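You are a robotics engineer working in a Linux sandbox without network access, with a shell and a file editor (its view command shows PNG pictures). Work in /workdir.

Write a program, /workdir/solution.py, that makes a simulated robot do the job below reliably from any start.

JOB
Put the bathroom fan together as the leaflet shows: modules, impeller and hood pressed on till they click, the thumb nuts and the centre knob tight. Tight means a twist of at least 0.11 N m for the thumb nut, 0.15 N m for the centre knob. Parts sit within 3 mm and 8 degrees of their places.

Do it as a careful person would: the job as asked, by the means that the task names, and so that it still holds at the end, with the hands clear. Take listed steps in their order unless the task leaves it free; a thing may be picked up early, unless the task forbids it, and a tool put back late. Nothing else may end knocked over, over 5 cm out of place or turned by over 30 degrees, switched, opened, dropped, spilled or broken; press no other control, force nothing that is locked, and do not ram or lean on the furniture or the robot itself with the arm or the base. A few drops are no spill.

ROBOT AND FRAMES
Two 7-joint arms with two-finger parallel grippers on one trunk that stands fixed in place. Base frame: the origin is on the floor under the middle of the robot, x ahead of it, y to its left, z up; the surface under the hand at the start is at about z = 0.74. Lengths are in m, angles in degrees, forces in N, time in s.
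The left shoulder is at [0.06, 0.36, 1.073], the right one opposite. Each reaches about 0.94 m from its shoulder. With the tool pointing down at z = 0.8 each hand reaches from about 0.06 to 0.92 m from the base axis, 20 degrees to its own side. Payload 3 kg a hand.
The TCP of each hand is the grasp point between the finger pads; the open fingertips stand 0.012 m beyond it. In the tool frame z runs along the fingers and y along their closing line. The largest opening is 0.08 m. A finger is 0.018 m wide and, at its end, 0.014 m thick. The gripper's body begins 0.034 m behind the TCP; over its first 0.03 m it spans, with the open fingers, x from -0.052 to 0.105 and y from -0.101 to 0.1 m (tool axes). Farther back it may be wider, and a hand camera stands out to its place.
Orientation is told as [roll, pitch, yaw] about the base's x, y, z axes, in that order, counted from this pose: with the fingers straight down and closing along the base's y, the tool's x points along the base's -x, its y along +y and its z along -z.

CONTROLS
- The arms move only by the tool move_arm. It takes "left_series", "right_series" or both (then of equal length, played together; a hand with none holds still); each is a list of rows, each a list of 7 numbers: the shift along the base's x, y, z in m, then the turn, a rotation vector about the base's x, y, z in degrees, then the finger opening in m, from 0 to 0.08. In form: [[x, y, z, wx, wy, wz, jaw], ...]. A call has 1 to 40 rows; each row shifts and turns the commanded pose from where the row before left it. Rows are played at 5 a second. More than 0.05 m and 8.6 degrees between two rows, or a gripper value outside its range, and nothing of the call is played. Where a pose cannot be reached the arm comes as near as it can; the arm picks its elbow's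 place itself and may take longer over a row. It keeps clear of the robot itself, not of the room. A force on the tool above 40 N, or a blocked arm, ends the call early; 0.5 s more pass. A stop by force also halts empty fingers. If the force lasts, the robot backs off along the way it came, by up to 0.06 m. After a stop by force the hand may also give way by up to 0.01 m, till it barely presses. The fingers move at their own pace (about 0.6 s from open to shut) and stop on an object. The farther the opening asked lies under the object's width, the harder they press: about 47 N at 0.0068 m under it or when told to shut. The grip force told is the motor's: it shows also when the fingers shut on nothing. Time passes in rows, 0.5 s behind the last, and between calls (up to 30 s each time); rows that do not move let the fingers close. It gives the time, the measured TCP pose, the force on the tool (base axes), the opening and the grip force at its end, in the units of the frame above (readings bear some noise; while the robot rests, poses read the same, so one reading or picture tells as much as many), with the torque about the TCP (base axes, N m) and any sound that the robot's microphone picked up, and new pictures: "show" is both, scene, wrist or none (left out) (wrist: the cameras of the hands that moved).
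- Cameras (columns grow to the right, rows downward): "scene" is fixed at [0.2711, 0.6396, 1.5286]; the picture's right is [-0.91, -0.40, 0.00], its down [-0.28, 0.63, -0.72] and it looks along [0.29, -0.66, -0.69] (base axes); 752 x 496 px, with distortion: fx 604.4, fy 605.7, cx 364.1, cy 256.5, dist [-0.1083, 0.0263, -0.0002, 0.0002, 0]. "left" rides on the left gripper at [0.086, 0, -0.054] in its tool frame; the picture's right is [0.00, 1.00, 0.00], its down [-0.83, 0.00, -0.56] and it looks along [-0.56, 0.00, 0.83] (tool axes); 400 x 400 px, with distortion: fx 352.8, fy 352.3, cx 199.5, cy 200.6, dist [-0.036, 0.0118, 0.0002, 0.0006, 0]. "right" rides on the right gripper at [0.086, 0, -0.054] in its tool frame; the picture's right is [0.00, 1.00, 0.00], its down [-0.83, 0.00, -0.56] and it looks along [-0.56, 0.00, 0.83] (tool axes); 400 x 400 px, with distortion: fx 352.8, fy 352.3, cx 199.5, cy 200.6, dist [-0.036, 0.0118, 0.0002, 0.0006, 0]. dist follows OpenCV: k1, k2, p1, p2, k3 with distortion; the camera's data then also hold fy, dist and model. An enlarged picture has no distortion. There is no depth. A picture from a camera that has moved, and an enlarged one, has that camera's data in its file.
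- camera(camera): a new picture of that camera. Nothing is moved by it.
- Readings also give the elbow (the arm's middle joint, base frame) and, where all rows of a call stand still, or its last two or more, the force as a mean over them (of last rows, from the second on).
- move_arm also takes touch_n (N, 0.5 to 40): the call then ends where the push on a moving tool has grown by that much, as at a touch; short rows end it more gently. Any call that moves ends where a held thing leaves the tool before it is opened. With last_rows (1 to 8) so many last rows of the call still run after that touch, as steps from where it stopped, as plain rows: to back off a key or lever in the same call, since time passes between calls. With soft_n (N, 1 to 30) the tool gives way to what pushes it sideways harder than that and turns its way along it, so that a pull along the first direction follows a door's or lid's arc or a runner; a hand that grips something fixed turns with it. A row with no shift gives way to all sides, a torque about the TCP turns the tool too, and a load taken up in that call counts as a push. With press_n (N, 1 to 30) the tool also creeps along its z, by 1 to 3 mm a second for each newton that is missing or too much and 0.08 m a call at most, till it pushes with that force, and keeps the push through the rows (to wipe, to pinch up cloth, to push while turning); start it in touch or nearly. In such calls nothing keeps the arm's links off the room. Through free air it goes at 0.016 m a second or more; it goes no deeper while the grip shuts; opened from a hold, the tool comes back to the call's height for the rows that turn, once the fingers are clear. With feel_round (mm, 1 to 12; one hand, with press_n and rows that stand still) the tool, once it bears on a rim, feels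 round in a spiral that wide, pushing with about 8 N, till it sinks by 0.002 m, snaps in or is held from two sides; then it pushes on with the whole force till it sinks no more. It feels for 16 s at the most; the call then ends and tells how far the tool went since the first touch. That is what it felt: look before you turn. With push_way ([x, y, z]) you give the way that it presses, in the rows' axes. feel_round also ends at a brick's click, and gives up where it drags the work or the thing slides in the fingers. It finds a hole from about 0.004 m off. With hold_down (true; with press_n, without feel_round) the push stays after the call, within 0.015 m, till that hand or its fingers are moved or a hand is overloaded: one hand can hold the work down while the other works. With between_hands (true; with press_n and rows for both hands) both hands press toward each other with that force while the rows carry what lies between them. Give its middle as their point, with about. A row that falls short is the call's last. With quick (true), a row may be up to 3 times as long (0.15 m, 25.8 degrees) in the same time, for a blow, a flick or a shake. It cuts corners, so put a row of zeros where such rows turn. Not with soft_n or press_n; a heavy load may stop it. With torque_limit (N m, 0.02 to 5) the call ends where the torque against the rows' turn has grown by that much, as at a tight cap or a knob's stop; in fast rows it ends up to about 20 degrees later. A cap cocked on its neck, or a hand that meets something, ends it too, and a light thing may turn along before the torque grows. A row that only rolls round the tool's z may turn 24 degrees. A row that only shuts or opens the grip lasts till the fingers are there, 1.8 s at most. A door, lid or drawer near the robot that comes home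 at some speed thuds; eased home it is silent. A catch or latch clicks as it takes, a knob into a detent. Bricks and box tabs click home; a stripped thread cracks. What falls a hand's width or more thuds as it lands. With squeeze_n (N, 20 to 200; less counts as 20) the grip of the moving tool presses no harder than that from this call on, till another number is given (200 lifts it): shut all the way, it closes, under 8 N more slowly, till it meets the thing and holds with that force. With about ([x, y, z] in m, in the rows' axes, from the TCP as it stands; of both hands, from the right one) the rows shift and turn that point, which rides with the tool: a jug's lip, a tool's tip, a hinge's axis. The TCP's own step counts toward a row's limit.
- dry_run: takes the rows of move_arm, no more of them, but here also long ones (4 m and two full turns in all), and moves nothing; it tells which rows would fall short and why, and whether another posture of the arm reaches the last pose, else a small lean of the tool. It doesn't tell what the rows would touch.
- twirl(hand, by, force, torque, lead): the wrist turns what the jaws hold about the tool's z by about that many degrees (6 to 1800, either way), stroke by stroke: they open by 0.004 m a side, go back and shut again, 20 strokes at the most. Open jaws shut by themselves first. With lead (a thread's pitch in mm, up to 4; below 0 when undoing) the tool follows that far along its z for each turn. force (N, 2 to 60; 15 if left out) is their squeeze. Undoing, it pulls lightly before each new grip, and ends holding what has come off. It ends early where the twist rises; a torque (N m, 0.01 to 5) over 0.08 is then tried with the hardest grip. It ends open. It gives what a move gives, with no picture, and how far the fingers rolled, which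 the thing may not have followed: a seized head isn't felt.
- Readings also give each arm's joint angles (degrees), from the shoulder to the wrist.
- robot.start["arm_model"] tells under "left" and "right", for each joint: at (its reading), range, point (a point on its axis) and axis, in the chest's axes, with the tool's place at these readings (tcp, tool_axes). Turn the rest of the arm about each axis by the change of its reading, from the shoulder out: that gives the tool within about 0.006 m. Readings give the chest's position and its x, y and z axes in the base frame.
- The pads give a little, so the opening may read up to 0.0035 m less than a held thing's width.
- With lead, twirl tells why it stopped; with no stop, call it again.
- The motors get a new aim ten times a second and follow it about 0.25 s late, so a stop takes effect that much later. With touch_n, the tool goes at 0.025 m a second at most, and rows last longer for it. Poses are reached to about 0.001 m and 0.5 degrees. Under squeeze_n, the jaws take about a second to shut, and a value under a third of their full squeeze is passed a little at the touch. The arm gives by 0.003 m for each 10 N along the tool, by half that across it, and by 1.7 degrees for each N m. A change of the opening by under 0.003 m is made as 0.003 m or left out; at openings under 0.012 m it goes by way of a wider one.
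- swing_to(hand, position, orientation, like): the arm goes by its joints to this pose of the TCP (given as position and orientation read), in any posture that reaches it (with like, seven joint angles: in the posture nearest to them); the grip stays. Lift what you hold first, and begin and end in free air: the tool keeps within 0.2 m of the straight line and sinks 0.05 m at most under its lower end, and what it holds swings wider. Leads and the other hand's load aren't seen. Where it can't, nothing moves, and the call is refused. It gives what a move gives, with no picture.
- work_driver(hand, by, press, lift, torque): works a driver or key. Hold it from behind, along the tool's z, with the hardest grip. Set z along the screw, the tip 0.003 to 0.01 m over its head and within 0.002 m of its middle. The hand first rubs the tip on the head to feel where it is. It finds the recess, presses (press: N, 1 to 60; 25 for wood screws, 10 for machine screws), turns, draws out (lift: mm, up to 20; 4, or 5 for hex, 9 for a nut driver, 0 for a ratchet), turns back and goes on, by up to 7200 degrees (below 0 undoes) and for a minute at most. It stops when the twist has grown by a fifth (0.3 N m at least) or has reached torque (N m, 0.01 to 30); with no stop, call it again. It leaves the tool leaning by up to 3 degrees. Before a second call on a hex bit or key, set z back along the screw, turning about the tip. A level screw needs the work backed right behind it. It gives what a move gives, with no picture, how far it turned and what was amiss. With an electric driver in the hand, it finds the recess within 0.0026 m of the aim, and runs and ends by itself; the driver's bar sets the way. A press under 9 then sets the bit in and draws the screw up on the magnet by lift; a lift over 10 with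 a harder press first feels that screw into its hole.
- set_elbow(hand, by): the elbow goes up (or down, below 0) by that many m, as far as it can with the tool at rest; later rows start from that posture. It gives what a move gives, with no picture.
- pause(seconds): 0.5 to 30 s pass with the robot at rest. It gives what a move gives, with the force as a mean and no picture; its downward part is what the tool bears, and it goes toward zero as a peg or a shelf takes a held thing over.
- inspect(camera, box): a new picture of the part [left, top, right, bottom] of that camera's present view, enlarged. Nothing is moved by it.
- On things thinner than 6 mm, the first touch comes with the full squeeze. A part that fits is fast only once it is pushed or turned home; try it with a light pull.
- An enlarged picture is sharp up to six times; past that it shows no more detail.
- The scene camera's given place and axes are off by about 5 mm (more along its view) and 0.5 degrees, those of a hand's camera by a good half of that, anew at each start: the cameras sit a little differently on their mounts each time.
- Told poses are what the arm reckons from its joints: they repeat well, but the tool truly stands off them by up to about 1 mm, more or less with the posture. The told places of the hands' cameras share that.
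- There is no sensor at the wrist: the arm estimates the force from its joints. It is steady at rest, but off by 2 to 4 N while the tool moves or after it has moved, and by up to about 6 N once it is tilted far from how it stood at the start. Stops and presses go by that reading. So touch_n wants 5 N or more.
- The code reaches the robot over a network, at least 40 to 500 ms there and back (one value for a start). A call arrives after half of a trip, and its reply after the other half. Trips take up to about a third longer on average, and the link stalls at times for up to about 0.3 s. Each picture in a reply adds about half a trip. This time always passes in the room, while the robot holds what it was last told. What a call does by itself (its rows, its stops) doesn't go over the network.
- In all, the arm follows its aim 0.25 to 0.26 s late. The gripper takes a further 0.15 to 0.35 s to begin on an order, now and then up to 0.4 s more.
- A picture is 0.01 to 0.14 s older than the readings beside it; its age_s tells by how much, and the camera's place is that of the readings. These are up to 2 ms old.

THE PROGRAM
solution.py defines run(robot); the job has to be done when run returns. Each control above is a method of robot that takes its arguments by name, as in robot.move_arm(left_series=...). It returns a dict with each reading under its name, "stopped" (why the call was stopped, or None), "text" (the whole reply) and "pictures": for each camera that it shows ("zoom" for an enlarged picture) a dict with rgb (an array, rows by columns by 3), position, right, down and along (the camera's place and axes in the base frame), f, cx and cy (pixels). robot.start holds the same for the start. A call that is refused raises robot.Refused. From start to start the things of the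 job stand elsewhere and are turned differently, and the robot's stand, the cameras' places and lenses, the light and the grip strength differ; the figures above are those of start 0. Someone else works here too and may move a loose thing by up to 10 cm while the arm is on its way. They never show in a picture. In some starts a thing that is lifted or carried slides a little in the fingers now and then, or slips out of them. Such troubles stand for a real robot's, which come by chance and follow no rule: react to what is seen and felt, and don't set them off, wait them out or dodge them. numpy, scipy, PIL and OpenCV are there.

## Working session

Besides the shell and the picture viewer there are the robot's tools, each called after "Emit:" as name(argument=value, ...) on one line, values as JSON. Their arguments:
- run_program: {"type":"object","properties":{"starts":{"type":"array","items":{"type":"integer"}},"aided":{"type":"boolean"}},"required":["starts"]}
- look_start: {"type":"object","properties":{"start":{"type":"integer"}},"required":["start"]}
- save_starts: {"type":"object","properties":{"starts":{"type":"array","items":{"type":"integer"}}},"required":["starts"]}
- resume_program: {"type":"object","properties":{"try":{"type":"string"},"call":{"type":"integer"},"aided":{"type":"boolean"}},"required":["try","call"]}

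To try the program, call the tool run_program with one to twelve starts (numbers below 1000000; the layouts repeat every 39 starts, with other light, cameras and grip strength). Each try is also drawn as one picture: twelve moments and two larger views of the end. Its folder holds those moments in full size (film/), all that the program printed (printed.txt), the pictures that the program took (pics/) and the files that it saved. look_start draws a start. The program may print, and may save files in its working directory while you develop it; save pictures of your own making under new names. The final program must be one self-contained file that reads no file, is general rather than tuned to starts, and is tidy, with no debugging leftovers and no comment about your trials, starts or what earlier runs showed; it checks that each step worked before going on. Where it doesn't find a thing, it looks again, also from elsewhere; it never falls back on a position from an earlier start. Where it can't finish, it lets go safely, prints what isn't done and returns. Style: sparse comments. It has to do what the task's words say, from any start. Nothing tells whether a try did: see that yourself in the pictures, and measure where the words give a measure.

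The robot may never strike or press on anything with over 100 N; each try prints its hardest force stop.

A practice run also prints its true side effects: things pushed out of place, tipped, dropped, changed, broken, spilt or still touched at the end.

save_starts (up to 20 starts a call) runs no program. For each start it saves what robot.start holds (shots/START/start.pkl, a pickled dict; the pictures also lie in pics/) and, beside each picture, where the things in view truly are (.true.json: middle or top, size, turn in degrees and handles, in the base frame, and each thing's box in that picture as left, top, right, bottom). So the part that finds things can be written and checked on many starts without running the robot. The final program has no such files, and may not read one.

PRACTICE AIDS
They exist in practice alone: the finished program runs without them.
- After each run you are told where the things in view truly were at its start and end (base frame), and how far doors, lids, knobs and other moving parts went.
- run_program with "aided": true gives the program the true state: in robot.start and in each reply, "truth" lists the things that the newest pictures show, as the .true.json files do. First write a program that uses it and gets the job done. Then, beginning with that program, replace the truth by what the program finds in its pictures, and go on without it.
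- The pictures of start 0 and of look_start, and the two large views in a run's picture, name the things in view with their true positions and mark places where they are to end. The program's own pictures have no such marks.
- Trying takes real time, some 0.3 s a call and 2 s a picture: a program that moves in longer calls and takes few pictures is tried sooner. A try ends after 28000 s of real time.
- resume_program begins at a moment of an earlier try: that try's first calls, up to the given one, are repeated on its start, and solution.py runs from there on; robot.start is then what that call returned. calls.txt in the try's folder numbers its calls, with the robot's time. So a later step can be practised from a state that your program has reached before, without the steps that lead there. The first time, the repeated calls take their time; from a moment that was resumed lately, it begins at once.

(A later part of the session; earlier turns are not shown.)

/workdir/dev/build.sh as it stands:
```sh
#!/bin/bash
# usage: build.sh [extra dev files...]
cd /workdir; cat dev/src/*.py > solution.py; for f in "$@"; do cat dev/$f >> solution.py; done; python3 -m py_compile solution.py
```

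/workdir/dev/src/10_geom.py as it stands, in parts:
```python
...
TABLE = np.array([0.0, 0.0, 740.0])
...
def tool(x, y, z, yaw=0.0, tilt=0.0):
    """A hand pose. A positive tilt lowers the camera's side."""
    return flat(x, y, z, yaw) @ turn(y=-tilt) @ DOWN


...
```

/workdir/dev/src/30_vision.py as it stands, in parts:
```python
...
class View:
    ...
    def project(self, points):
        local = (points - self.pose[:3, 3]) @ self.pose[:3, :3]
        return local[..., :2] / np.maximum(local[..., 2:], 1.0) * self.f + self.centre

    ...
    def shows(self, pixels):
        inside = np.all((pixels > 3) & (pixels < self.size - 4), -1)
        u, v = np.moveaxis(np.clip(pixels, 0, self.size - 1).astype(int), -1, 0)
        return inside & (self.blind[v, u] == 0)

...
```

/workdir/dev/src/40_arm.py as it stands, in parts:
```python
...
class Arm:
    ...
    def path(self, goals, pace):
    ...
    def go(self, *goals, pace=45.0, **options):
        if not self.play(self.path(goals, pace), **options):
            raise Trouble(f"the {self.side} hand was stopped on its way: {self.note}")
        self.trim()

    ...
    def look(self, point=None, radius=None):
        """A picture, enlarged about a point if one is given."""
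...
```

View /workdir/tmp/maps.png

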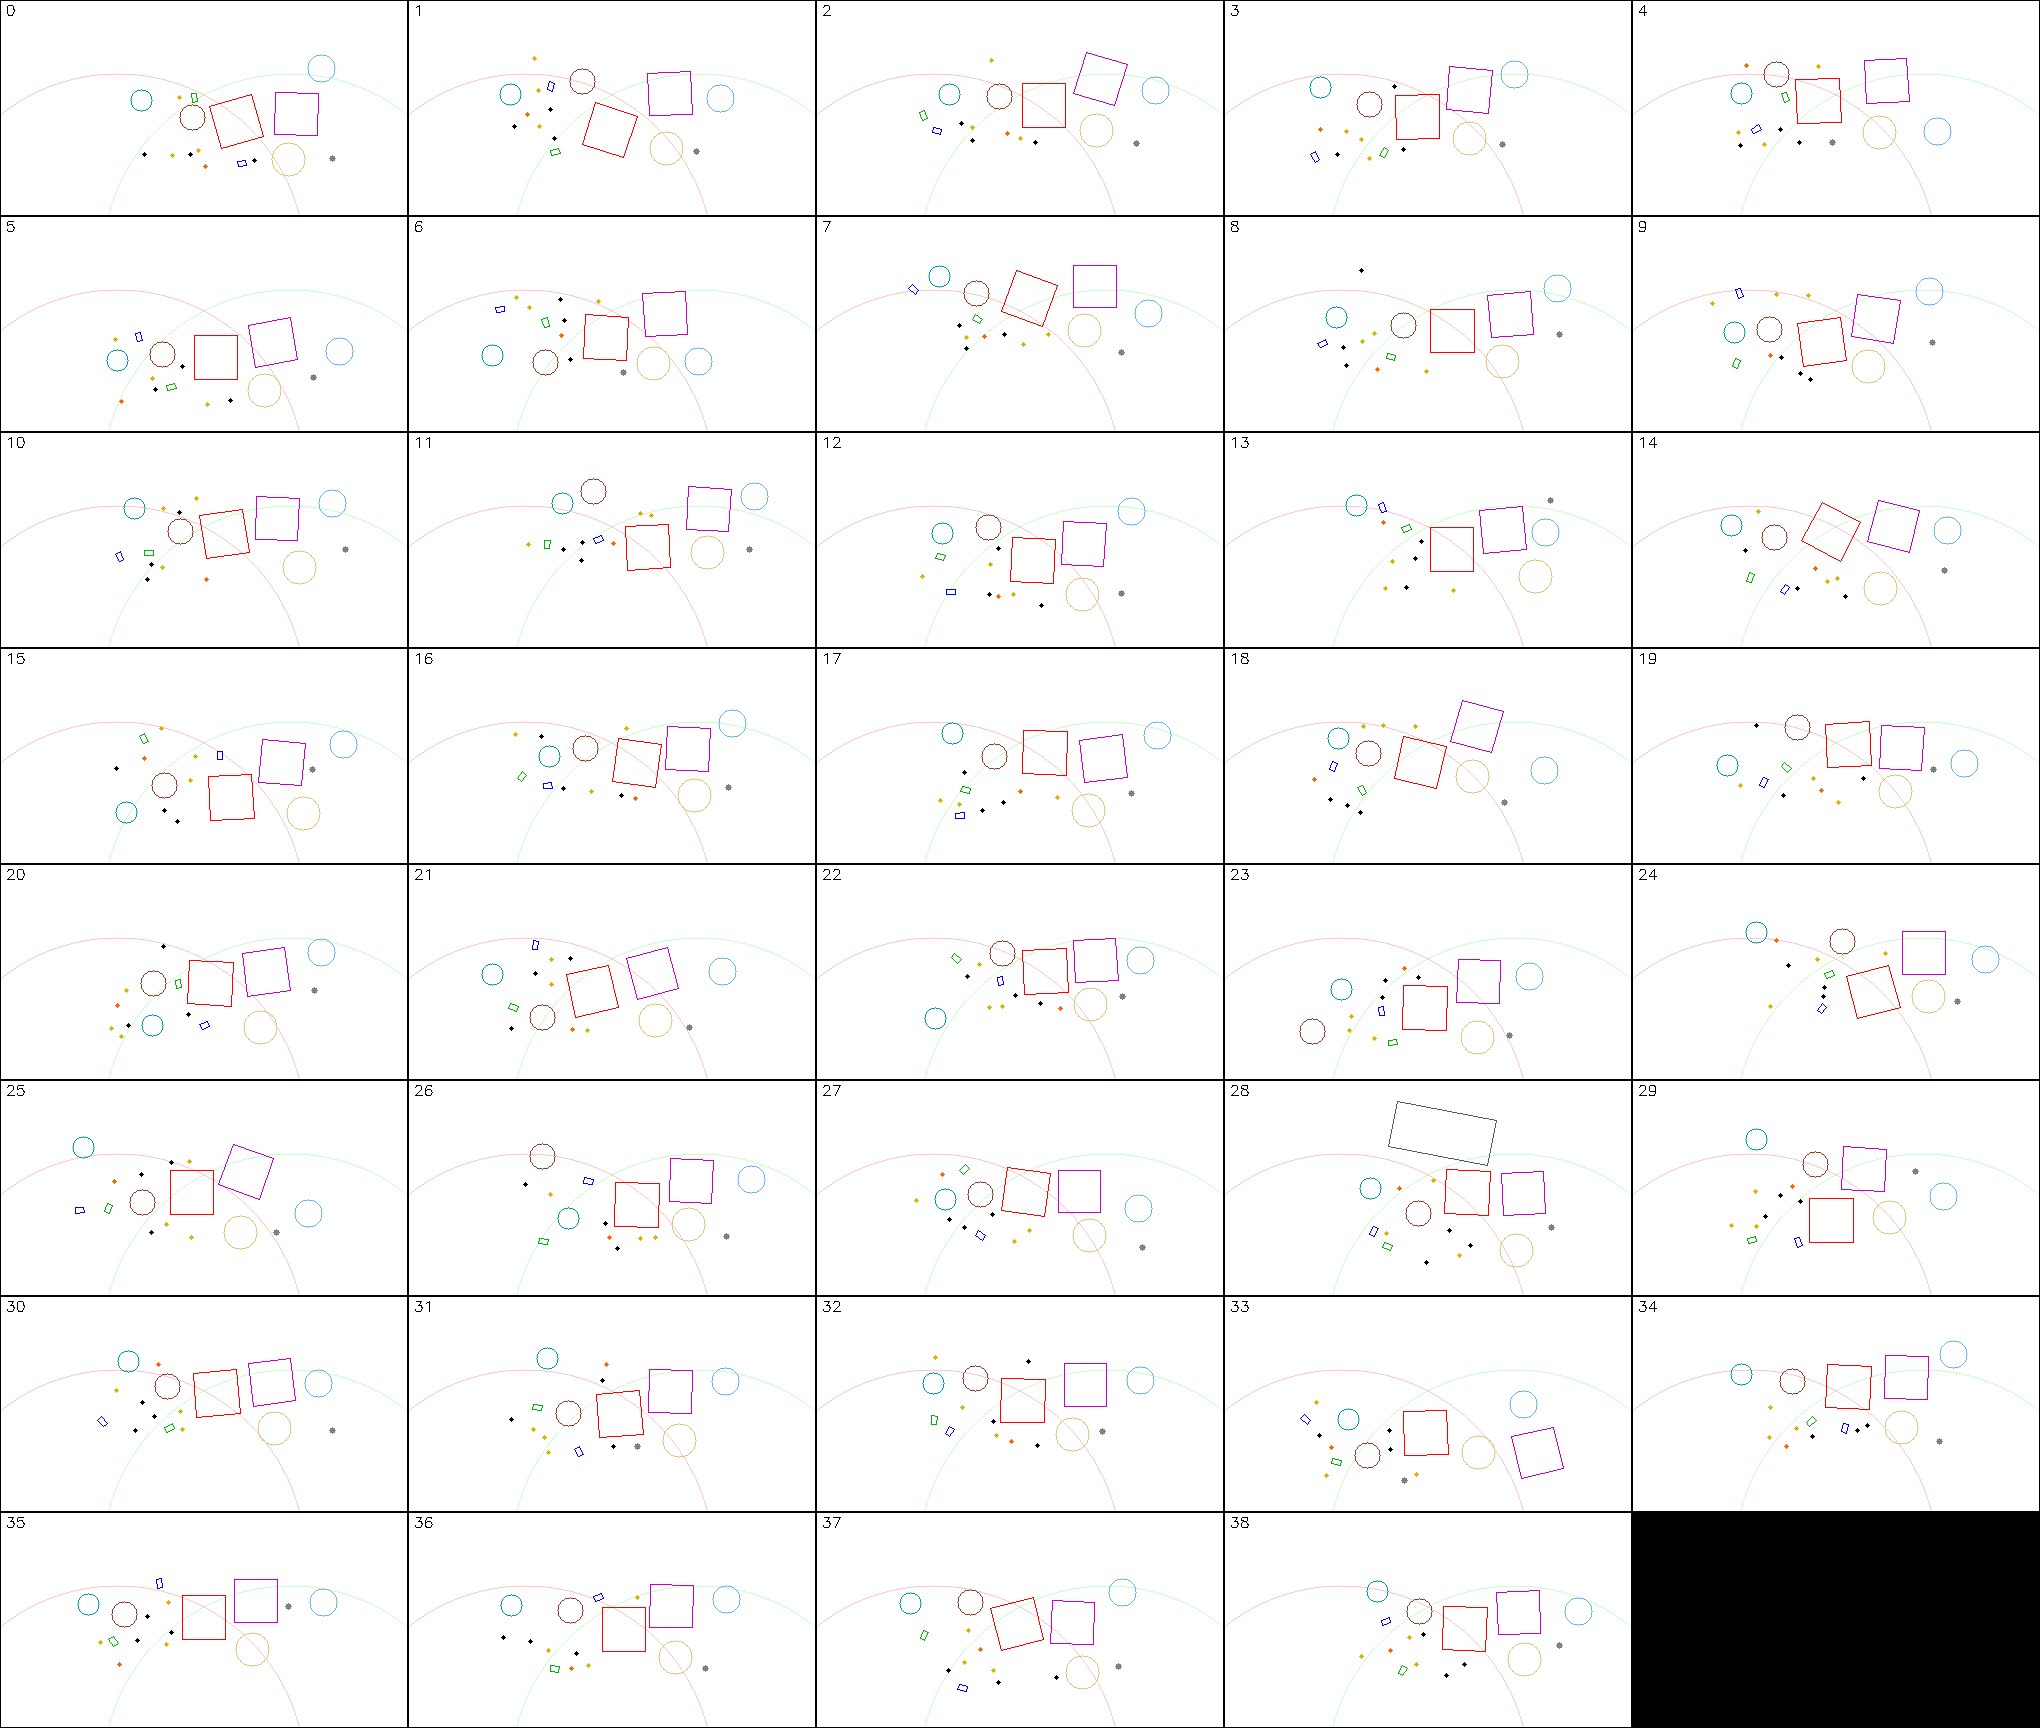

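```bash
cd /workdir; python3 - <<'EOF'
import pickle,numpy as np
s=pickle.load(open('shots/5/start.pkl','rb'))
m=s['arm_model']; 
for side in m: 
    if isinstance(m[side],dict):
        for k,v in m[side].items(): print(side,k,v)
    else: print(side,m[side])
T=pickle.load(open('truth.pkl','rb'))
rows=[]
for i in range(39):
    for t in T[i]:
        c=np.array(t['centre'])*1000; a=np.radians(t['yaw'])
        if 'motor' in t['name']: c[:2]-=14*np.array([-np.sin(a),np.cos(a)])
        d=min(np.hypot(c[0]-60,c[1]-360*g) for g in(1,-1)); rows.append((round(d),i,t['name'],c[:2].round().tolist()))
print(sorted(rows)[::-1][:22])
print([(i,[t['yaw'] for t in T[i] if 'plate' in t['name']],[t['yaw'] for t in T[i] if 'hood' in t['name']]) for i in range(39)])
C=np.array([t['centre'] for i in range(39) for t in T[i] if 'leaf' not in t['name']]); print(C.min(0),C.max(0))
EOF
grep -rh "dry_run" runs/*/calls.txt | head -5; grep -rh -i "fall short\|another posture" runs/*/printed.txt | cut -c1-400 | head -5; ls runs/021_start5 runs/022_start5 | grep x_
```

```text
left at [17.44, 6.67, 3.66, 112.36, -0.47, 60.97, 21.25]
left range [[-164.0, 164.0], [-99.0, 99.0], [-164.0, 164.0], [6.0, 174.0], [-164.0, 164.0], [-33.0, 179.0], [-209.0, 119.0]]
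left point [[0.06, 0.36, 0.0], [0.06, 0.36, 0.0], [0.095, 0.349, 0.3139], [0.1715, 0.3195, 0.3043], [0.5218, 0.1835, 0.1902], [0.5218, 0.1835, 0.1902], [0.6038, 0.1515, 0.0832]]
left axis [[0.0, 0.0, -1.0], [0.2997, 0.954, 0.0], [-0.1109, 0.0348, -0.9932], [0.3596, 0.9331, -0.0074], [-0.8147, 0.3178, 0.4851], [0.3633, 0.9317, -0.0003], [0.0, 0.0003, 1.0]]
left slides [False, False, False, False, False, False, False]
left tcp [0.6038, 0.1515, -0.0168]
left tool_axes [[-1.0, 0.0009, 0.0], [0.0009, 1.0, -0.0003], [0.0, -0.0003, -1.0]]
right at [-0.45, -6.11, 3.37, 127.47, 0.45, 58.65, 2.72]
right range [[-164.0, 164.0], [-99.0, 99.0], [-164.0, 164.0], [6.0, 174.0], [-164.0, 164.0], [-33.0, 179.0], [-209.0, 119.0]]
right point [[0.06, -0.36, 0.0], [0.06, -0.36, 0.0], [0.0263, -0.3597, 0.3142], [0.1083, -0.3555, 0.323], [0.4787, -0.3376, 0.1935], [0.4787, -0.3376, 0.1935], [0.5665, -0.3334, 0.0865]]
right axis [[0.0, 0.0, 1.0], [0.0079, 1.0, 0.0], [-0.1065, 0.0008, 0.9943], [-0.0506, 0.9987, -0.0063], [0.8529, 0.0399, -0.5206], [-0.0465, 0.9989, 0.0005], [-0.0004, 0.0004, -1.0]]
right slides [False, False, False, False, False, False, False]
right tcp [0.5665, -0.3334, -0.0135]
right tool_axes [[-1.0, 0.0009, 0.0004], [0.0009, 1.0, 0.0004], [-0.0004, 0.0004, -1.0]]
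[(918, 28, 'fan leaflet', [927.0, -59.0]), (885, 11, 'fan motor', [903.0, 91.0]), (878, 32, 'rubber bush', [876.0, -37.0]), (877, 10, 'thumb nut', [874.0, 33.0]), (873, 31, 'capacitor', [865.0, 23.0]), (873, 2, 'thumb nut', [899.0, 120.0]), (866, 8, 'rubber bush', [922.0, 278.0]), (864, 4, 'thumb nut', [875.0, 72.0]), (856, 34, 'filter mat', [906.0, -489.0]), (852, 11, 'filter mat', [880.0, -593.0]), (846, 1, 'thumb nut', [905.0, 323.0]), (842, 29, 'impeller', [901.0, 330.0]), (839, 7, 'impeller', [899.0, 336.0]), (837, 24, 'fan motor', [823.0, -15.0]), (834, 31, 'impeller', [889.0, 270.0]), (833, 32, 'thumb nut', [893.0, 354.0]), (823, 30, 'capacitor', [865.0, 188.0]), (821, 18, 'thumb nut', [821.0, 51.0]), (820, 25, 'impeller', [868.0, 501.0]), (819, 30, 'impeller', [878.0, 315.0]), (818, 13, 'centre knob', [864.0, -510.0]), (818, 4, 'capacitor', [878.0, 375.0])]
[(0, [-74.0], [-91.0]), (1, [72.0], [-88.0]), (2, [-90.0], [-107.0]), (3, [-89.0], [-95.0]), (4, [-88.0], [-87.0]), (5, [-90.0], [-80.0]), (6, [-93.0], [-87.0]), (7, [70.0], [180.0]), (8, [0.0], [-85.0]), (9, [-82.0], [-99.0]), (10, [99.0], [-92.0]), (11, [93.0], [-93.0]), (12, [-93.0], [87.0]), (13, [-90.0], [-85.0]), (14, [152.0], [-104.0]), (15, [93.0], [-95.0]), (16, [-98.0], [-93.0]), (17, [88.0], [-83.0]), (18, [-103.0], [164.0]), (19, [3.0], [-93.0]), (20, [-93.0], [-172.0]), (21, [-77.0], [-74.0]), (22, [-88.0], [-87.0]), (23, [-91.0], [-92.0]), (24, [-165.0], [-90.0]), (25, [-90.0], [-110.0]), (26, [-91.0], [-92.0]), (27, [82.0], [-90.0]), (28, [177.0], [-87.0]), (29, [-180.0], [-93.0]), (30, [-175.0], [-83.0]), (31, [95.0], [89.0]), (32, [-91.0], [-90.0]), (33, [-88.0], [103.0]), (34, [-93.0], [-92.0]), (35, [-90.0], [-90.0]), (36, [-90.0], [-91.0]), (37, [-76.0], [-92.0]), (38, [-92.0], [-88.0])]
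[ 0.365 -0.628  0.745] [0.922 0.518 0.801]
x_000_capacitor.png
x_001_capacitor.png
x_002_backplate.png
x_003_capacitor.png
x_004_ab.png
x_005_in.png
x_006_timermodule.png
x_007_timermodule.png
x_008_timermodule.png
x_009_timermodule.png
x_010_timermodule.png
x_011_backplate.png
x_012_timermodule.png
x_013_ab.png
x_014_in.png
x_015_backplate.png
x_016_humiditymodule.png
x_017_humiditymodule.png
x_018_humiditymodule.png
x_019_humiditymodule.png
x_020_humiditymodule.png
x_021_backplate.png
x_022_humiditymodule.png
x_023_ab.png
x_024_in.png
x_025_backplate.png
x_000_side.png
x_001_top.png
x_002_impeller.png
x_003_t.png
x_004_impeller.png
x_005_impeller.png
x_006_t.png
x_007_backplate.png
x_008_motor.png
x_009_ab.png
x_010_in.png
x_011_done.png
x_012_side.png
x_013_hood.png
x_014_boss.png
x_015_held.png
x_016_held.png
x_017_held.png
x_018_held.png
x_019_hood.png
```

```bash
cd /workdir; cat > dev/s1.py <<'EOF'
def run(robot):
    arms=[Arm(robot,'left'),Arm(robot,'right')]
    out=[]
    for a in arms: a.go(tool(470,420*a.sign,430,0,-14))
    for a in arms:
        for y in (420,130):
            a.go(tool(470,y*a.sign,430,0,-14))
            v=a.look(); T=v and robot.camera(camera=a.side)['truth']
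            rec=dict(side=a.side,pose=a.pose,gap=a.gap,wide=v,truth=T,zooms=[])
            for t in T:
                c=np.array(t['centre'])*1000-TABLE
                if v.shows(v.project(c[None]))[0] and 'leaf' not in t['name']:
                    z=a.look(c,max(t['size'])*700+15); z.image=None; rec['zooms'].append((t,z))
            v.image=None
            out.append(rec)
        a.go(tool(470,420*a.sign,430,0,-14))
    for r in out:
        r['wide']=dict(vars(r['wide'])); r['zooms']=[(t,dict(vars(z))) for t,z in r['zooms']]
        for d in [r['wide']]+[z for t,z in r['zooms']]:
            d['rgb']=cv2.imencode('.png',d['rgb'])[1]; d['blind']=cv2.imencode('.png',d['blind'])[1]
    pickle.dump(out,open('survey.pkl','wb'))
    a=arms[1]
    r=robot.dry_run(right_series=a.rows(a.path([tool(900,-100,200),tool(900,-100,20,0,30)],150)[::2])); print(r['text'][:900],list(r))
    r=robot.dry_run(right_series=a.rows(a.path([tool(600,-100,200)],150))); print(r['text'][:500],list(r))
EOF
dev/build.sh t_common.py s1.py
```

```text
(no output)
```

Emit:
run_program(starts=[0,1,2,3,4,6,7,8,9,10,11,12], aided=true)

```text
start 0: the program ran to its end; ended at 36 s after 49 calls; force stops 0; side effects: none; picture: runs/024_start0/film.png
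truly, at the start (base frame, m): fan back plate middle [0.643, -0.136, 0.758], turned -74.0 degrees; rubber bush middle [0.507, 0.246, 0.745], turned -17.0 degrees; rubber bush middle [0.482, -0.21, 0.745], turned 127.0 degrees; rubber bush middle [0.508, 0.056, 0.745], turned -85.0 degrees; fan motor middle [0.659, 0.05, 0.769], turned -90.0 degrees; capacitor middle [0.457, -0.005, 0.757], turned -139.0 degrees; filter mat middle [0.864, -0.491, 0.748], turned 101.0 degrees; front disc middle [0.486, -0.35, 0.748], turned 80.0 degrees; thumb nut middle [0.501, 0.133, 0.746], turned -161.0 degrees; thumb nut middle [0.742, 0.102, 0.746], turned 144.0 degrees; thumb nut middle [0.525, 0.021, 0.746], turned 91.0 degrees; impeller middle [0.732, 0.26, 0.753], turned -150.0 degrees; timer module middle [0.743, 0.039, 0.751], turned -174.0 degrees; humidity module middle [0.469, -0.158, 0.751], turned -82.0 degrees; fan hood middle [0.675, -0.385, 0.801], turned -91.0 degrees; centre knob middle [0.491, -0.534, 0.749], turned 58.0 degrees
truly, at the end (base frame, m): fan back plate middle [0.643, -0.136, 0.758], turned -74.0 degrees; rubber bush middle [0.507, 0.246, 0.745], turned -17.0 degrees; rubber bush middle [0.482, -0.21, 0.745], turned 127.0 degrees; rubber bush middle [0.508, 0.056, 0.745], turned -85.0 degrees; fan motor middle [0.659, 0.05, 0.769], turned -90.0 degrees; capacitor middle [0.457, -0.005, 0.757], turned -139.0 degrees; filter mat middle [0.864, -0.491, 0.748], turned 101.0 degrees; front disc middle [0.486, -0.35, 0.748], turned 80.0 degrees; thumb nut middle [0.501, 0.133, 0.746], turned -161.0 degrees; thumb nut middle [0.742, 0.102, 0.746], turned 144.0 degrees; thumb nut middle [0.525, 0.021, 0.746], turned 91.0 degrees; impeller middle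 [0.732, 0.26, 0.753], turned -150.0 degrees; timer module middle [0.743, 0.039, 0.751], turned -174.0 degrees; humidity module middle [0.469, -0.158, 0.751], turned -82.0 degrees; fan hood middle [0.675, -0.385, 0.801], turned -91.0 degrees; centre knob middle [0.491, -0.534, 0.749], turned 58.0 degrees
right hand would fall short: row 2, 3, 4 (row 2: the arm is stretched; short by 0.106 m and 2.0 degrees; no clear posture reaches the last pose from here) ['stopped', 'text', 'right hand would fall short', 'truth', 'pictures']
every row is in reach ['stopped', 'text', 'every row is in reach', 'truth', 'pictures']

start 1: the program ran to its end; ended at 23 s after 48 calls; force stops 0; side effects: none; picture: runs/024_start1/film.png
truly, at the start (base frame, m): fan back plate middle [0.608, 0.009, 0.758], turned 72.0 degrees; rubber bush middle [0.571, 0.238, 0.745], turned 106.0 degrees; rubber bush middle [0.695, 0.255, 0.745], turned 137.0 degrees; rubber bush middle [0.625, 0.406, 0.745], turned -114.0 degrees; fan motor middle [0.809, 0.123, 0.769], turned -81.0 degrees; capacitor middle [0.671, 0.354, 0.757], turned 121.0 degrees; filter mat middle [0.739, -0.454, 0.748], turned -48.0 degrees; front disc middle [0.53, -0.227, 0.748], turned -84.0 degrees; thumb nut middle [0.621, 0.303, 0.746], turned -171.0 degrees; thumb nut middle [0.772, 0.307, 0.746], turned 26.0 degrees; thumb nut middle [0.905, 0.323, 0.746], turned -16.0 degrees; impeller middle [0.758, 0.422, 0.753], turned 4.0 degrees; timer module middle [0.517, 0.236, 0.751], turned -75.0 degrees; humidity module middle [0.789, 0.254, 0.751], turned 162.0 degrees; fan hood middle [0.759, -0.242, 0.801], turned -88.0 degrees; centre knob middle [0.518, -0.353, 0.749], turned 11.0 degrees
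truly, at the end (base frame, m): fan back plate middle [0.608, 0.009, 0.758], turned 72.0 degrees; rubber bush middle [0.571, 0.238, 0.745], turned 106.0 degrees; rubber bush middle [0.695, 0.255, 0.745], turned 137.0 degrees; rubber bush middle [0.625, 0.406, 0.745], turned -114.0 degrees; fan motor middle [0.809, 0.123, 0.769], turned -81.0 degrees; capacitor middle [0.671, 0.354, 0.757], turned 121.0 degrees; filter mat middle [0.739, -0.454, 0.748], turned -48.0 degrees; front disc middle [0.53, -0.227, 0.748], turned -84.0 degrees; thumb nut middle [0.621, 0.303, 0.746], turned -171.0 degrees; thumb nut middle [0.772, 0.307, 0.746], turned 26.0 degrees; thumb nut middle [0.905, 0.323, 0.746], turned -16.0 degrees; impeller middle [0.758, 0.422, 0.753], turned 4.0 degrees; timer module middle [0.517, 0.236, 0.751], turned -75.0 degrees; humidity module middle [0.789, 0.254, 0.751], turned 162.0 degrees; fan hood middle [0.759, -0.242, 0.801], turned -88.0 degrees; centre knob middle [0.518, -0.353, 0.749], turned 11.0 degrees
right hand would fall short: row 2, 3, 4 (row 2: the arm is stretched; short by 0.107 m and 2.0 degrees; no clear posture reaches the last pose from here) ['stopped', 'text', 'right hand would fall short', 'truth', 'pictures']
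every row is in reach ['stopped', 'text', 'every row is in reach', 'truth', 'pictures']

start 2: the program ran to its end; ended at 34 s after 48 calls; force stops 0; side effects: none; picture: runs/024_start2/film.png
truly, at the start (base frame, m): fan back plate middle [0.71, -0.1, 0.758], turned -90.0 degrees; rubber bush middle [0.566, 0.199, 0.745], turned -84.0 degrees; rubber bush middle [0.555, -0.066, 0.745], turned 156.0 degrees; rubber bush middle [0.634, 0.243, 0.745], turned -20.0 degrees; fan motor middle [0.75, 0.087, 0.769], turned 119.0 degrees; capacitor middle [0.592, 0.053, 0.757], turned -88.0 degrees; filter mat middle [0.773, -0.566, 0.748], turned -109.0 degrees; front disc middle [0.605, -0.319, 0.748], turned 177.0 degrees; thumb nut middle [0.899, 0.12, 0.746], turned -19.0 degrees; thumb nut middle [0.572, -0.004, 0.746], turned -6.0 degrees; thumb nut middle [0.619, 0.196, 0.746], turned 154.0 degrees; impeller middle [0.757, 0.295, 0.753], turned 36.0 degrees; timer module middle [0.669, 0.402, 0.751], turned -161.0 degrees; humidity module middle [0.603, 0.346, 0.751], turned 75.0 degrees; fan hood middle [0.821, -0.336, 0.801], turned -107.0 degrees; centre knob middle [0.554, -0.485, 0.749], turned -35.0 degrees
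truly, at the end (base frame, m): fan back plate middle [0.71, -0.1, 0.758], turned -90.0 degrees; rubber bush middle [0.566, 0.199, 0.745], turned -84.0 degrees; rubber bush middle [0.555, -0.066, 0.745], turned 156.0 degrees; rubber bush middle [0.634, 0.243, 0.745], turned -20.0 degrees; fan motor middle [0.75, 0.087, 0.769], turned 119.0 degrees; capacitor middle [0.592, 0.053, 0.757], turned -88.0 degrees; filter mat middle [0.773, -0.566, 0.748], turned -109.0 degrees; front disc middle [0.605, -0.319, 0.748], turned 177.0 degrees; thumb nut middle [0.899, 0.12, 0.746], turned -19.0 degrees; thumb nut middle [0.572, -0.004, 0.746], turned -6.0 degrees; thumb nut middle [0.619, 0.196, 0.746], turned 154.0 degrees; impeller middle [0.757, 0.295, 0.753], turned 36.0 degrees; timer module middle [0.669, 0.402, 0.751], turned -161.0 degrees; humidity module middle [0.603, 0.346, 0.751], turned 75.0 degrees; fan hood middle [0.821, -0.336, 0.801], turned -107.0 degrees; centre knob middle [0.554, -0.485, 0.749], turned -35.0 degrees
right hand would fall short: row 2, 3, 4 (row 2: the arm is stretched; short by 0.106 m and 2.0 degrees; no clear posture reaches the last pose from here) ['stopped', 'text', 'right hand would fall short', 'truth', 'pictures']
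every row is in reach ['stopped', 'text', 'every row is in reach', 'truth', 'pictures']

start 3: the program ran to its end; ended at 22 s after 44 calls; force stops 0; side effects: none; picture: runs/024_start3/film.png
truly, at the start (base frame, m): fan back plate middle [0.663, 0.043, 0.758], turned -89.0 degrees; rubber bush middle [0.79, 0.141, 0.745], turned 128.0 degrees; rubber bush middle [0.508, 0.376, 0.745], turned 49.0 degrees; rubber bush middle [0.528, 0.103, 0.745], turned -153.0 degrees; fan motor middle [0.716, 0.242, 0.769], turned -28.0 degrees; capacitor middle [0.612, 0.449, 0.757], turned 12.0 degrees; filter mat middle [0.841, -0.36, 0.748], turned 76.0 degrees; front disc middle [0.573, -0.173, 0.748], turned -83.0 degrees; thumb nut middle [0.601, 0.338, 0.746], turned 50.0 degrees; thumb nut middle [0.567, 0.276, 0.746], turned -6.0 degrees; thumb nut middle [0.488, 0.245, 0.746], turned 59.0 degrees; impeller middle [0.787, 0.449, 0.753], turned 145.0 degrees; timer module middle [0.513, 0.182, 0.751], turned 151.0 degrees; humidity module middle [0.496, 0.47, 0.751], turned -147.0 degrees; fan hood middle [0.775, -0.172, 0.801], turned -95.0 degrees; centre knob middle [0.549, -0.31, 0.749], turned -119.0 degrees
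truly, at the end (base frame, m): fan back plate middle [0.663, 0.043, 0.758], turned -89.0 degrees; rubber bush middle [0.79, 0.141, 0.745], turned 128.0 degrees; rubber bush middle [0.508, 0.376, 0.745], turned 49.0 degrees; rubber bush middle [0.528, 0.103, 0.745], turned -153.0 degrees; fan motor middle [0.716, 0.242, 0.769], turned -28.0 degrees; capacitor middle [0.612, 0.449, 0.757], turned 12.0 degrees; filter mat middle [0.841, -0.36, 0.748], turned 76.0 degrees; front disc middle [0.573, -0.173, 0.748], turned -83.0 degrees; thumb nut middle [0.601, 0.338, 0.746], turned 50.0 degrees; thumb nut middle [0.567, 0.276, 0.746], turned -6.0 degrees; thumb nut middle [0.488, 0.245, 0.746], turned 59.0 degrees; impeller middle [0.787, 0.449, 0.753], turned 145.0 degrees; timer module middle [0.513, 0.182, 0.751], turned 151.0 degrees; humidity module middle [0.496, 0.47, 0.751], turned -147.0 degrees; fan hood middle [0.775, -0.172, 0.801], turned -95.0 degrees; centre knob middle [0.549, -0.31, 0.749], turned -119.0 degrees
right hand would fall short: row 2, 3, 4 (row 2: the arm is stretched; short by 0.107 m and 2.0 degrees; no clear posture reaches the last pose from here) ['stopped', 'text', 'right hand would fall short', 'truth', 'pictures']
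every row is in reach ['stopped', 'text', 'every row is in reach', 'truth', 'pictures']

start 4: the program ran to its end; ended at 43 s after 49 calls; force stops 0; side effects: none; picture: runs/024_start4/film.png
truly, at the start (base frame, m): fan back plate middle [0.729, 0.073, 0.758], turned -88.0 degrees; rubber bush middle [0.555, 0.153, 0.745], turned 157.0 degrees; rubber bush middle [0.611, 0.232, 0.745], turned 158.0 degrees; rubber bush middle [0.543, 0.399, 0.745], turned -77.0 degrees; fan motor middle [0.84, 0.246, 0.769], turned -95.0 degrees; capacitor middle [0.878, 0.375, 0.757], turned -23.0 degrees; filter mat middle [0.603, -0.421, 0.748], turned -115.0 degrees; front disc middle [0.596, -0.182, 0.748], turned -14.0 degrees; thumb nut middle [0.875, 0.072, 0.746], turned -131.0 degrees; thumb nut middle [0.546, 0.298, 0.746], turned -138.0 degrees; thumb nut middle [0.6, 0.405, 0.746], turned 89.0 degrees; impeller middle [0.759, 0.393, 0.753], turned -97.0 degrees; timer module middle [0.745, 0.209, 0.751], turned -161.0 degrees; humidity module middle [0.611, 0.333, 0.751], turned 123.0 degrees; fan hood middle [0.813, -0.211, 0.801], turned -87.0 degrees; centre knob middle [0.558, 0.015, 0.749], turned 129.0 degrees
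truly, at the end (base frame, m): fan back plate middle [0.729, 0.073, 0.758], turned -88.0 degrees; rubber bush middle [0.555, 0.153, 0.745], turned 157.0 degrees; rubber bush middle [0.611, 0.232, 0.745], turned 158.0 degrees; rubber bush middle [0.543, 0.399, 0.745], turned -77.0 degrees; fan motor middle [0.84, 0.246, 0.769], turned -95.0 degrees; capacitor middle [0.878, 0.375, 0.757], turned -23.0 degrees; filter mat middle [0.603, -0.421, 0.748], turned -115.0 degrees; front disc middle [0.596, -0.182, 0.748], turned -14.0 degrees; thumb nut middle [0.875, 0.072, 0.746], turned -131.0 degrees; thumb nut middle [0.546, 0.298, 0.746], turned -138.0 degrees; thumb nut middle [0.6, 0.405, 0.746], turned 89.0 degrees; impeller middle [0.759, 0.393, 0.753], turned -97.0 degrees; timer module middle [0.745, 0.209, 0.751], turned -161.0 degrees; humidity module middle [0.611, 0.333, 0.751], turned 123.0 degrees; fan hood middle [0.813, -0.211, 0.801], turned -87.0 degrees; centre knob middle [0.558, 0.015, 0.749], turned 129.0 degrees
right hand would fall short: row 2, 3, 4 (row 2: the arm is stretched; short by 0.106 m and 2.0 degrees; no clear posture reaches the last pose from here) ['stopped', 'text', 'right hand would fall short', 'truth', 'pictures']
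every row is in reach ['stopped', 'text', 'every row is in reach', 'truth', 'pictures']

start 6: the program ran to its end; ended at 21 s after 47 calls; force stops 0; side effects: none; picture: runs/024_start6/film.png
truly, at the start (base frame, m): fan back plate middle [0.643, 0.025, 0.758], turned -93.0 degrees; rubber bush middle [0.552, 0.172, 0.745], turned 171.0 degrees; rubber bush middle [0.803, 0.214, 0.745], turned -130.0 degrees; rubber bush middle [0.713, 0.2, 0.745], turned -113.0 degrees; fan motor middle [0.538, 0.278, 0.769], turned 96.0 degrees; capacitor middle [0.651, 0.21, 0.757], turned 86.0 degrees; filter mat middle [0.545, -0.361, 0.748], turned 94.0 degrees; front disc middle [0.537, -0.173, 0.748], turned -179.0 degrees; thumb nut middle [0.768, 0.342, 0.746], turned -21.0 degrees; thumb nut middle [0.793, 0.057, 0.746], turned 162.0 degrees; thumb nut middle [0.81, 0.399, 0.746], turned -9.0 degrees; impeller middle [0.57, 0.498, 0.753], turned 153.0 degrees; timer module middle [0.705, 0.277, 0.751], turned -166.0 degrees; humidity module middle [0.761, 0.466, 0.751], turned -84.0 degrees; fan hood middle [0.741, -0.222, 0.801], turned -87.0 degrees; centre knob middle [0.496, -0.048, 0.749], turned 129.0 degrees
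truly, at the end (base frame, m): fan back plate middle [0.643, 0.025, 0.758], turned -93.0 degrees; rubber bush middle [0.552, 0.172, 0.745], turned 171.0 degrees; rubber bush middle [0.803, 0.214, 0.745], turned -130.0 degrees; rubber bush middle [0.713, 0.2, 0.745], turned -113.0 degrees; fan motor middle [0.538, 0.278, 0.769], turned 96.0 degrees; capacitor middle [0.651, 0.21, 0.757], turned 86.0 degrees; filter mat middle [0.545, -0.361, 0.748], turned 94.0 degrees; front disc middle [0.537, -0.173, 0.748], turned -179.0 degrees; thumb nut middle [0.768, 0.342, 0.746], turned -21.0 degrees; thumb nut middle [0.793, 0.057, 0.746], turned 162.0 degrees; thumb nut middle [0.81, 0.399, 0.746], turned -9.0 degrees; impeller middle [0.57, 0.498, 0.753], turned 153.0 degrees; timer module middle [0.705, 0.277, 0.751], turned -166.0 degrees; humidity module middle [0.761, 0.466, 0.751], turned -84.0 degrees; fan hood middle [0.741, -0.222, 0.801], turned -87.0 degrees; centre knob middle [0.496, -0.048, 0.749], turned 129.0 degrees
right hand would fall short: row 2, 3, 4 (row 2: the arm is stretched; short by 0.105 m and 2.0 degrees; no clear posture reaches the last pose from here) ['stopped', 'text', 'right hand would fall short', 'truth', 'pictures']
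every row is in reach ['stopped', 'text', 'every row is in reach', 'truth', 'pictures']

start 7: the program ran to its end; ended at 24 s after 50 calls; force stops 0; side effects: none; picture: runs/024_start7/film.png
truly, at the start (base frame, m): fan back plate middle [0.806, -0.04, 0.758], turned 70.0 degrees; rubber bush middle [0.657, 0.066, 0.745], turned -95.0 degrees; rubber bush middle [0.596, 0.222, 0.745], turned 46.0 degrees; rubber bush middle [0.695, 0.254, 0.745], turned 29.0 degrees; fan motor middle [0.826, 0.18, 0.769], turned 13.0 degrees; capacitor middle [0.646, 0.147, 0.757], turned 120.0 degrees; filter mat middle [0.744, -0.536, 0.748], turned -103.0 degrees; front disc middle [0.671, -0.268, 0.748], turned -90.0 degrees; thumb nut middle [0.614, -0.014, 0.746], turned -164.0 degrees; thumb nut middle [0.642, 0.222, 0.746], turned -81.0 degrees; thumb nut middle [0.655, -0.117, 0.746], turned -9.0 degrees; impeller middle [0.899, 0.336, 0.753], turned 64.0 degrees; timer module middle [0.719, 0.178, 0.751], turned 58.0 degrees; humidity module middle [0.843, 0.442, 0.751], turned 47.0 degrees; fan hood middle [0.856, -0.312, 0.801], turned 180.0 degrees; centre knob middle [0.582, -0.424, 0.749], turned -106.0 degrees
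truly, at the end (base frame, m): fan back plate middle [0.806, -0.04, 0.758], turned 70.0 degrees; rubber bush middle [0.657, 0.066, 0.745], turned -95.0 degrees; rubber bush middle [0.596, 0.222, 0.745], turned 46.0 degrees; rubber bush middle [0.695, 0.254, 0.745], turned 29.0 degrees; fan motor middle [0.826, 0.18, 0.769], turned 13.0 degrees; capacitor middle [0.646, 0.147, 0.757], turned 120.0 degrees; filter mat middle [0.744, -0.536, 0.748], turned -103.0 degrees; front disc middle [0.671, -0.268, 0.748], turned -90.0 degrees; thumb nut middle [0.614, -0.014, 0.746], turned -164.0 degrees; thumb nut middle [0.642, 0.222, 0.746], turned -81.0 degrees; thumb nut middle [0.655, -0.117, 0.746], turned -9.0 degrees; impeller middle [0.899, 0.336, 0.753], turned 64.0 degrees; timer module middle [0.719, 0.178, 0.751], turned 58.0 degrees; humidity module middle [0.843, 0.442, 0.751], turned 47.0 degrees; fan hood middle [0.856, -0.312, 0.801], turned 180.0 degrees; centre knob middle [0.582, -0.424, 0.749], turned -106.0 degrees
right hand would fall short: row 2, 3, 4 (row 2: the arm is stretched; short by 0.105 m and 2.0 degrees; no clear posture reaches the last pose from here) ['stopped', 'text', 'right hand would fall short', 'truth', 'pictures']
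every row is in reach ['stopped', 'text', 'every row is in reach', 'truth', 'pictures']

start 8: the program ran to its end; ended at 24 s after 47 calls; force stops 0; side effects: none; picture: runs/024_start8/film.png
truly, at the start (base frame, m): fan back plate middle [0.671, -0.103, 0.758], turned 0.0 degrees; rubber bush middle [0.603, 0.353, 0.745], turned -43.0 degrees; rubber bush middle [0.526, 0.339, 0.745], turned -34.0 degrees; rubber bush middle [0.922, 0.278, 0.745], turned 142.0 degrees; fan motor middle [0.695, 0.103, 0.769], turned 30.0 degrees; capacitor middle [0.509, 0.21, 0.757], turned 10.0 degrees; filter mat middle [0.846, -0.538, 0.748], turned 83.0 degrees; front disc middle [0.544, -0.31, 0.748], turned -83.0 degrees; thumb nut middle [0.501, 0.006, 0.746], turned 24.0 degrees; thumb nut middle [0.627, 0.273, 0.746], turned 52.0 degrees; thumb nut middle [0.662, 0.221, 0.746], turned -158.0 degrees; impeller middle [0.729, 0.382, 0.753], turned -93.0 degrees; timer module middle [0.562, 0.154, 0.751], turned 78.0 degrees; humidity module middle [0.618, 0.438, 0.751], turned -63.0 degrees; fan hood middle [0.739, -0.345, 0.801], turned -85.0 degrees; centre knob middle [0.658, -0.548, 0.749], turned 114.0 degrees
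truly, at the end (base frame, m): fan back plate middle [0.671, -0.103, 0.758], turned 0.0 degrees; rubber bush middle [0.603, 0.353, 0.745], turned -43.0 degrees; rubber bush middle [0.526, 0.339, 0.745], turned -34.0 degrees; rubber bush middle [0.922, 0.278, 0.745], turned 142.0 degrees; fan motor middle [0.695, 0.103, 0.769], turned 30.0 degrees; capacitor middle [0.509, 0.21, 0.757], turned 10.0 degrees; filter mat middle [0.846, -0.538, 0.748], turned 83.0 degrees; front disc middle [0.544, -0.31, 0.748], turned -83.0 degrees; thumb nut middle [0.501, 0.006, 0.746], turned 24.0 degrees; thumb nut middle [0.627, 0.273, 0.746], turned 52.0 degrees; thumb nut middle [0.662, 0.221, 0.746], turned -158.0 degrees; impeller middle [0.729, 0.382, 0.753], turned -93.0 degrees; timer module middle [0.562, 0.154, 0.751], turned 78.0 degrees; humidity module middle [0.618, 0.438, 0.751], turned -63.0 degrees; fan hood middle [0.739, -0.345, 0.801], turned -85.0 degrees; centre knob middle [0.658, -0.548, 0.749], turned 114.0 degrees
right hand would fall short: row 2, 3, 4 (row 2: the arm is stretched; short by 0.105 m and 2.0 degrees; no clear posture reaches the last pose from here) ['stopped', 'text', 'right hand would fall short', 'truth', 'pictures']
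every row is in reach ['stopped', 'text', 'every row is in reach', 'truth', 'pictures']

start 9: the program ran to its end; ended at 21 s after 46 calls; force stops 0; side effects: none; picture: runs/024_start9/film.png
truly, at the start (base frame, m): fan back plate middle [0.625, 0.059, 0.758], turned -82.0 degrees; rubber bush middle [0.493, 0.15, 0.745], turned -160.0 degrees; rubber bush middle [0.468, 0.107, 0.745], turned -151.0 degrees; rubber bush middle [0.559, 0.229, 0.745], turned 13.0 degrees; fan motor middle [0.679, 0.279, 0.769], turned -72.0 degrees; capacitor middle [0.569, 0.275, 0.757], turned -8.0 degrees; filter mat middle [0.834, -0.39, 0.748], turned -87.0 degrees; front disc middle [0.522, -0.134, 0.748], turned -1.0 degrees; thumb nut middle [0.823, 0.249, 0.746], turned 92.0 degrees; thumb nut middle [0.817, 0.114, 0.746], turned -128.0 degrees; thumb nut middle [0.785, 0.513, 0.746], turned -113.0 degrees; impeller middle [0.664, 0.422, 0.753], turned -75.0 degrees; timer module middle [0.537, 0.414, 0.751], turned 159.0 degrees; humidity module middle [0.829, 0.401, 0.751], turned -160.0 degrees; fan hood middle [0.722, -0.165, 0.801], turned -99.0 degrees; centre knob middle [0.625, -0.401, 0.749], turned -171.0 degrees
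truly, at the end (base frame, m): fan back plate middle [0.625, 0.059, 0.758], turned -82.0 degrees; rubber bush middle [0.493, 0.15, 0.745], turned -160.0 degrees; rubber bush middle [0.468, 0.107, 0.745], turned -151.0 degrees; rubber bush middle [0.559, 0.229, 0.745], turned 13.0 degrees; fan motor middle [0.679, 0.279, 0.769], turned -72.0 degrees; capacitor middle [0.569, 0.275, 0.757], turned -8.0 degrees; filter mat middle [0.834, -0.39, 0.748], turned -87.0 degrees; front disc middle [0.522, -0.134, 0.748], turned -1.0 degrees; thumb nut middle [0.823, 0.249, 0.746], turned 92.0 degrees; thumb nut middle [0.817, 0.114, 0.746], turned -128.0 degrees; thumb nut middle [0.785, 0.513, 0.746], turned -113.0 degrees; impeller middle [0.664, 0.422, 0.753], turned -75.0 degrees; timer module middle [0.537, 0.414, 0.751], turned 159.0 degrees; humidity module middle [0.829, 0.401, 0.751], turned -160.0 degrees; fan hood middle [0.722, -0.165, 0.801], turned -99.0 degrees; centre knob middle [0.625, -0.401, 0.749], turned -171.0 degrees
right hand would fall short: row 2, 3, 4 (row 2: the arm is stretched; short by 0.105 m and 2.0 degrees; no clear posture reaches the last pose from here) ['stopped', 'text', 'right hand would fall short', 'truth', 'pictures']
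every row is in reach ['stopped', 'text', 'every row is in reach', 'truth', 'pictures']

start 10: the program ran to its end; ended at 28 s after 46 calls; force stops 0; side effects: none; picture: runs/024_start10/film.png
truly, at the start (base frame, m): fan back plate middle [0.725, -0.086, 0.758], turned 99.0 degrees; rubber bush middle [0.536, 0.237, 0.745], turned -31.0 degrees; rubber bush middle [0.814, 0.101, 0.745], turned 102.0 degrees; rubber bush middle [0.597, 0.217, 0.745], turned 154.0 degrees; fan motor middle [0.734, 0.096, 0.769], turned -94.0 degrees; capacitor middle [0.536, -0.01, 0.757], turned 15.0 degrees; filter mat middle [0.853, -0.535, 0.748], turned 122.0 degrees; front disc middle [0.586, -0.398, 0.748], turned 0.0 degrees; thumb nut middle [0.83, 0.17, 0.746], turned 49.0 degrees; thumb nut middle [0.874, 0.033, 0.746], turned 51.0 degrees; thumb nut middle [0.587, 0.173, 0.746], turned -40.0 degrees; impeller middle [0.831, 0.288, 0.753], turned 160.0 degrees; timer module middle [0.645, 0.23, 0.751], turned 92.0 degrees; humidity module middle [0.63, 0.351, 0.751], turned 25.0 degrees; fan hood middle [0.789, -0.305, 0.801], turned -92.0 degrees; centre knob middle [0.662, -0.591, 0.749], turned 68.0 degrees
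truly, at the end (base frame, m): fan back plate middle [0.725, -0.086, 0.758], turned 99.0 degrees; rubber bush middle [0.536, 0.237, 0.745], turned -31.0 degrees; rubber bush middle [0.814, 0.101, 0.745], turned 102.0 degrees; rubber bush middle [0.597, 0.217, 0.745], turned 154.0 degrees; fan motor middle [0.734, 0.096, 0.769], turned -94.0 degrees; capacitor middle [0.536, -0.01, 0.757], turned 15.0 degrees; filter mat middle [0.853, -0.535, 0.748], turned 122.0 degrees; front disc middle [0.586, -0.398, 0.748], turned 0.0 degrees; thumb nut middle [0.83, 0.17, 0.746], turned 49.0 degrees; thumb nut middle [0.874, 0.033, 0.746], turned 51.0 degrees; thumb nut middle [0.587, 0.173, 0.746], turned -40.0 degrees; impeller middle [0.831, 0.288, 0.753], turned 160.0 degrees; timer module middle [0.645, 0.23, 0.751], turned 92.0 degrees; humidity module middle [0.63, 0.351, 0.751], turned 25.0 degrees; fan hood middle [0.789, -0.305, 0.801], turned -92.0 degrees; centre knob middle [0.662, -0.591, 0.749], turned 68.0 degrees
right hand would fall short: row 2, 3, 4 (row 2: the arm is stretched; short by 0.106 m and 2.0 degrees; no clear posture reaches the last pose from here) ['stopped', 'text', 'right hand would fall short', 'truth', 'pictures']
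every row is in reach ['stopped', 'text', 'every row is in reach', 'truth', 'pictures']

start 11: the program ran to its end; ended at 33 s after 48 calls; force stops 0; side effects: none; picture: runs/024_start11/film.png
truly, at the start (base frame, m): fan back plate middle [0.67, -0.15, 0.758], turned 93.0 degrees; rubber bush middle [0.614, 0.128, 0.745], turned -36.0 degrees; rubber bush middle [0.662, 0.201, 0.745], turned -58.0 degrees; rubber bush middle [0.689, 0.123, 0.745], turned 73.0 degrees; fan motor middle [0.901, 0.077, 0.769], turned 173.0 degrees; capacitor middle [0.686, -0.006, 0.757], turned 12.0 degrees; filter mat middle [0.88, -0.593, 0.748], turned -10.0 degrees; front disc middle [0.646, -0.396, 0.748], turned -180.0 degrees; thumb nut middle [0.804, -0.163, 0.746], turned 0.0 degrees; thumb nut middle [0.681, 0.35, 0.746], turned 148.0 degrees; thumb nut middle [0.809, -0.119, 0.746], turned -145.0 degrees; impeller middle [0.853, 0.206, 0.753], turned 101.0 degrees; timer module middle [0.681, 0.269, 0.751], turned -2.0 degrees; humidity module middle [0.701, 0.056, 0.751], turned -69.0 degrees; fan hood middle [0.828, -0.403, 0.801], turned -93.0 degrees; centre knob middle [0.659, -0.571, 0.749], turned 112.0 degrees
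truly, at the end (base frame, m): fan back plate middle [0.67, -0.15, 0.758], turned 93.0 degrees; rubber bush middle [0.614, 0.128, 0.745], turned -36.0 degrees; rubber bush middle [0.662, 0.201, 0.745], turned -58.0 degrees; rubber bush middle [0.689, 0.123, 0.745], turned 73.0 degrees; fan motor middle [0.901, 0.077, 0.769], turned 173.0 degrees; capacitor middle [0.686, -0.006, 0.757], turned 12.0 degrees; filter mat middle [0.88, -0.593, 0.748], turned -10.0 degrees; front disc middle [0.646, -0.396, 0.748], turned -180.0 degrees; thumb nut middle [0.681, 0.35, 0.746], turned 148.0 degrees; impeller middle [0.853, 0.206, 0.753], turned 101.0 degrees; timer module middle [0.681, 0.269, 0.751], turned -2.0 degrees; humidity module middle [0.701, 0.056, 0.751], turned -69.0 degrees; fan hood middle [0.828, -0.403, 0.801], turned -93.0 degrees; centre knob middle [0.659, -0.571, 0.749], turned 112.0 degrees
right hand would fall short: row 2, 3, 4 (row 2: the arm is stretched; short by 0.104 m and 2.0 degrees; no clear posture reaches the last pose from here) ['stopped', 'text', 'right hand would fall short', 'truth', 'pictures']
every row is in reach ['stopped', 'text', 'every row is in reach', 'truth', 'pictures']

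start 12: the program ran to its end; ended at 38 s after 48 calls; force stops 0; side effects: none; picture: runs/024_start12/film.png
truly, at the start (base frame, m): fan back plate middle [0.615, -0.054, 0.758], turned -93.0 degrees; rubber bush middle [0.473, 0.128, 0.745], turned 173.0 degrees; rubber bush middle [0.666, 0.091, 0.745], turned -142.0 degrees; rubber bush middle [0.427, -0.089, 0.745], turned 8.0 degrees; fan motor middle [0.752, 0.131, 0.769], turned 99.0 degrees; capacitor middle [0.463, 0.089, 0.757], turned 121.0 degrees; filter mat middle [0.817, -0.463, 0.748], turned 63.0 degrees; front disc middle [0.472, -0.262, 0.748], turned 94.0 degrees; thumb nut middle [0.475, 0.027, 0.746], turned -65.0 degrees; thumb nut middle [0.6, 0.123, 0.746], turned 127.0 degrees; thumb nut middle [0.548, 0.405, 0.746], turned 162.0 degrees; impeller middle [0.726, 0.323, 0.753], turned 6.0 degrees; timer module middle [0.63, 0.331, 0.751], turned -106.0 degrees; humidity module middle [0.482, 0.288, 0.751], turned -90.0 degrees; fan hood middle [0.684, -0.265, 0.801], turned 87.0 degrees; centre knob middle [0.476, -0.422, 0.749], turned 16.0 degrees
truly, at the end (base frame, m): fan back plate middle [0.615, -0.054, 0.758], turned -93.0 degrees; rubber bush middle [0.473, 0.128, 0.745], turned 173.0 degrees; rubber bush middle [0.666, 0.091, 0.745], turned -142.0 degrees; rubber bush middle [0.427, -0.089, 0.745], turned 8.0 degrees; fan motor middle [0.752, 0.131, 0.769], turned 99.0 degrees; capacitor middle [0.463, 0.089, 0.757], turned 121.0 degrees; filter mat middle [0.817, -0.463, 0.748], turned 63.0 degrees; front disc middle [0.472, -0.262, 0.748], turned 94.0 degrees; thumb nut middle [0.475, 0.027, 0.746], turned -65.0 degrees; thumb nut middle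 [0.6, 0.123, 0.746], turned 127.0 degrees; thumb nut middle [0.548, 0.405, 0.746], turned 162.0 degrees; impeller middle [0.726, 0.323, 0.753], turned 6.0 degrees; timer module middle [0.63, 0.331, 0.751], turned -106.0 degrees; humidity module middle [0.482, 0.288, 0.751], turned -90.0 degrees; fan hood middle [0.684, -0.265, 0.801], turned 87.0 degrees; centre knob middle [0.476, -0.422, 0.749], turned 16.0 degrees
right hand would fall short: row 2, 3, 4 (row 2: the arm is stretched; short by 0.107 m and 2.0 degrees; no clear posture reaches the last pose from here) ['stopped', 'text', 'right hand would fall short', 'truth', 'pictures']
every row is in reach ['stopped', 'text', 'every row is in reach', 'truth', 'pictures']
```

```bash
cd /workdir; ls runs | tail -13
```

```text
023_start5
024_start0
024_start1
024_start10
024_start11
024_start12
024_start2
024_start3
024_start4
024_start6
024_start7
024_start8
024_start9
```

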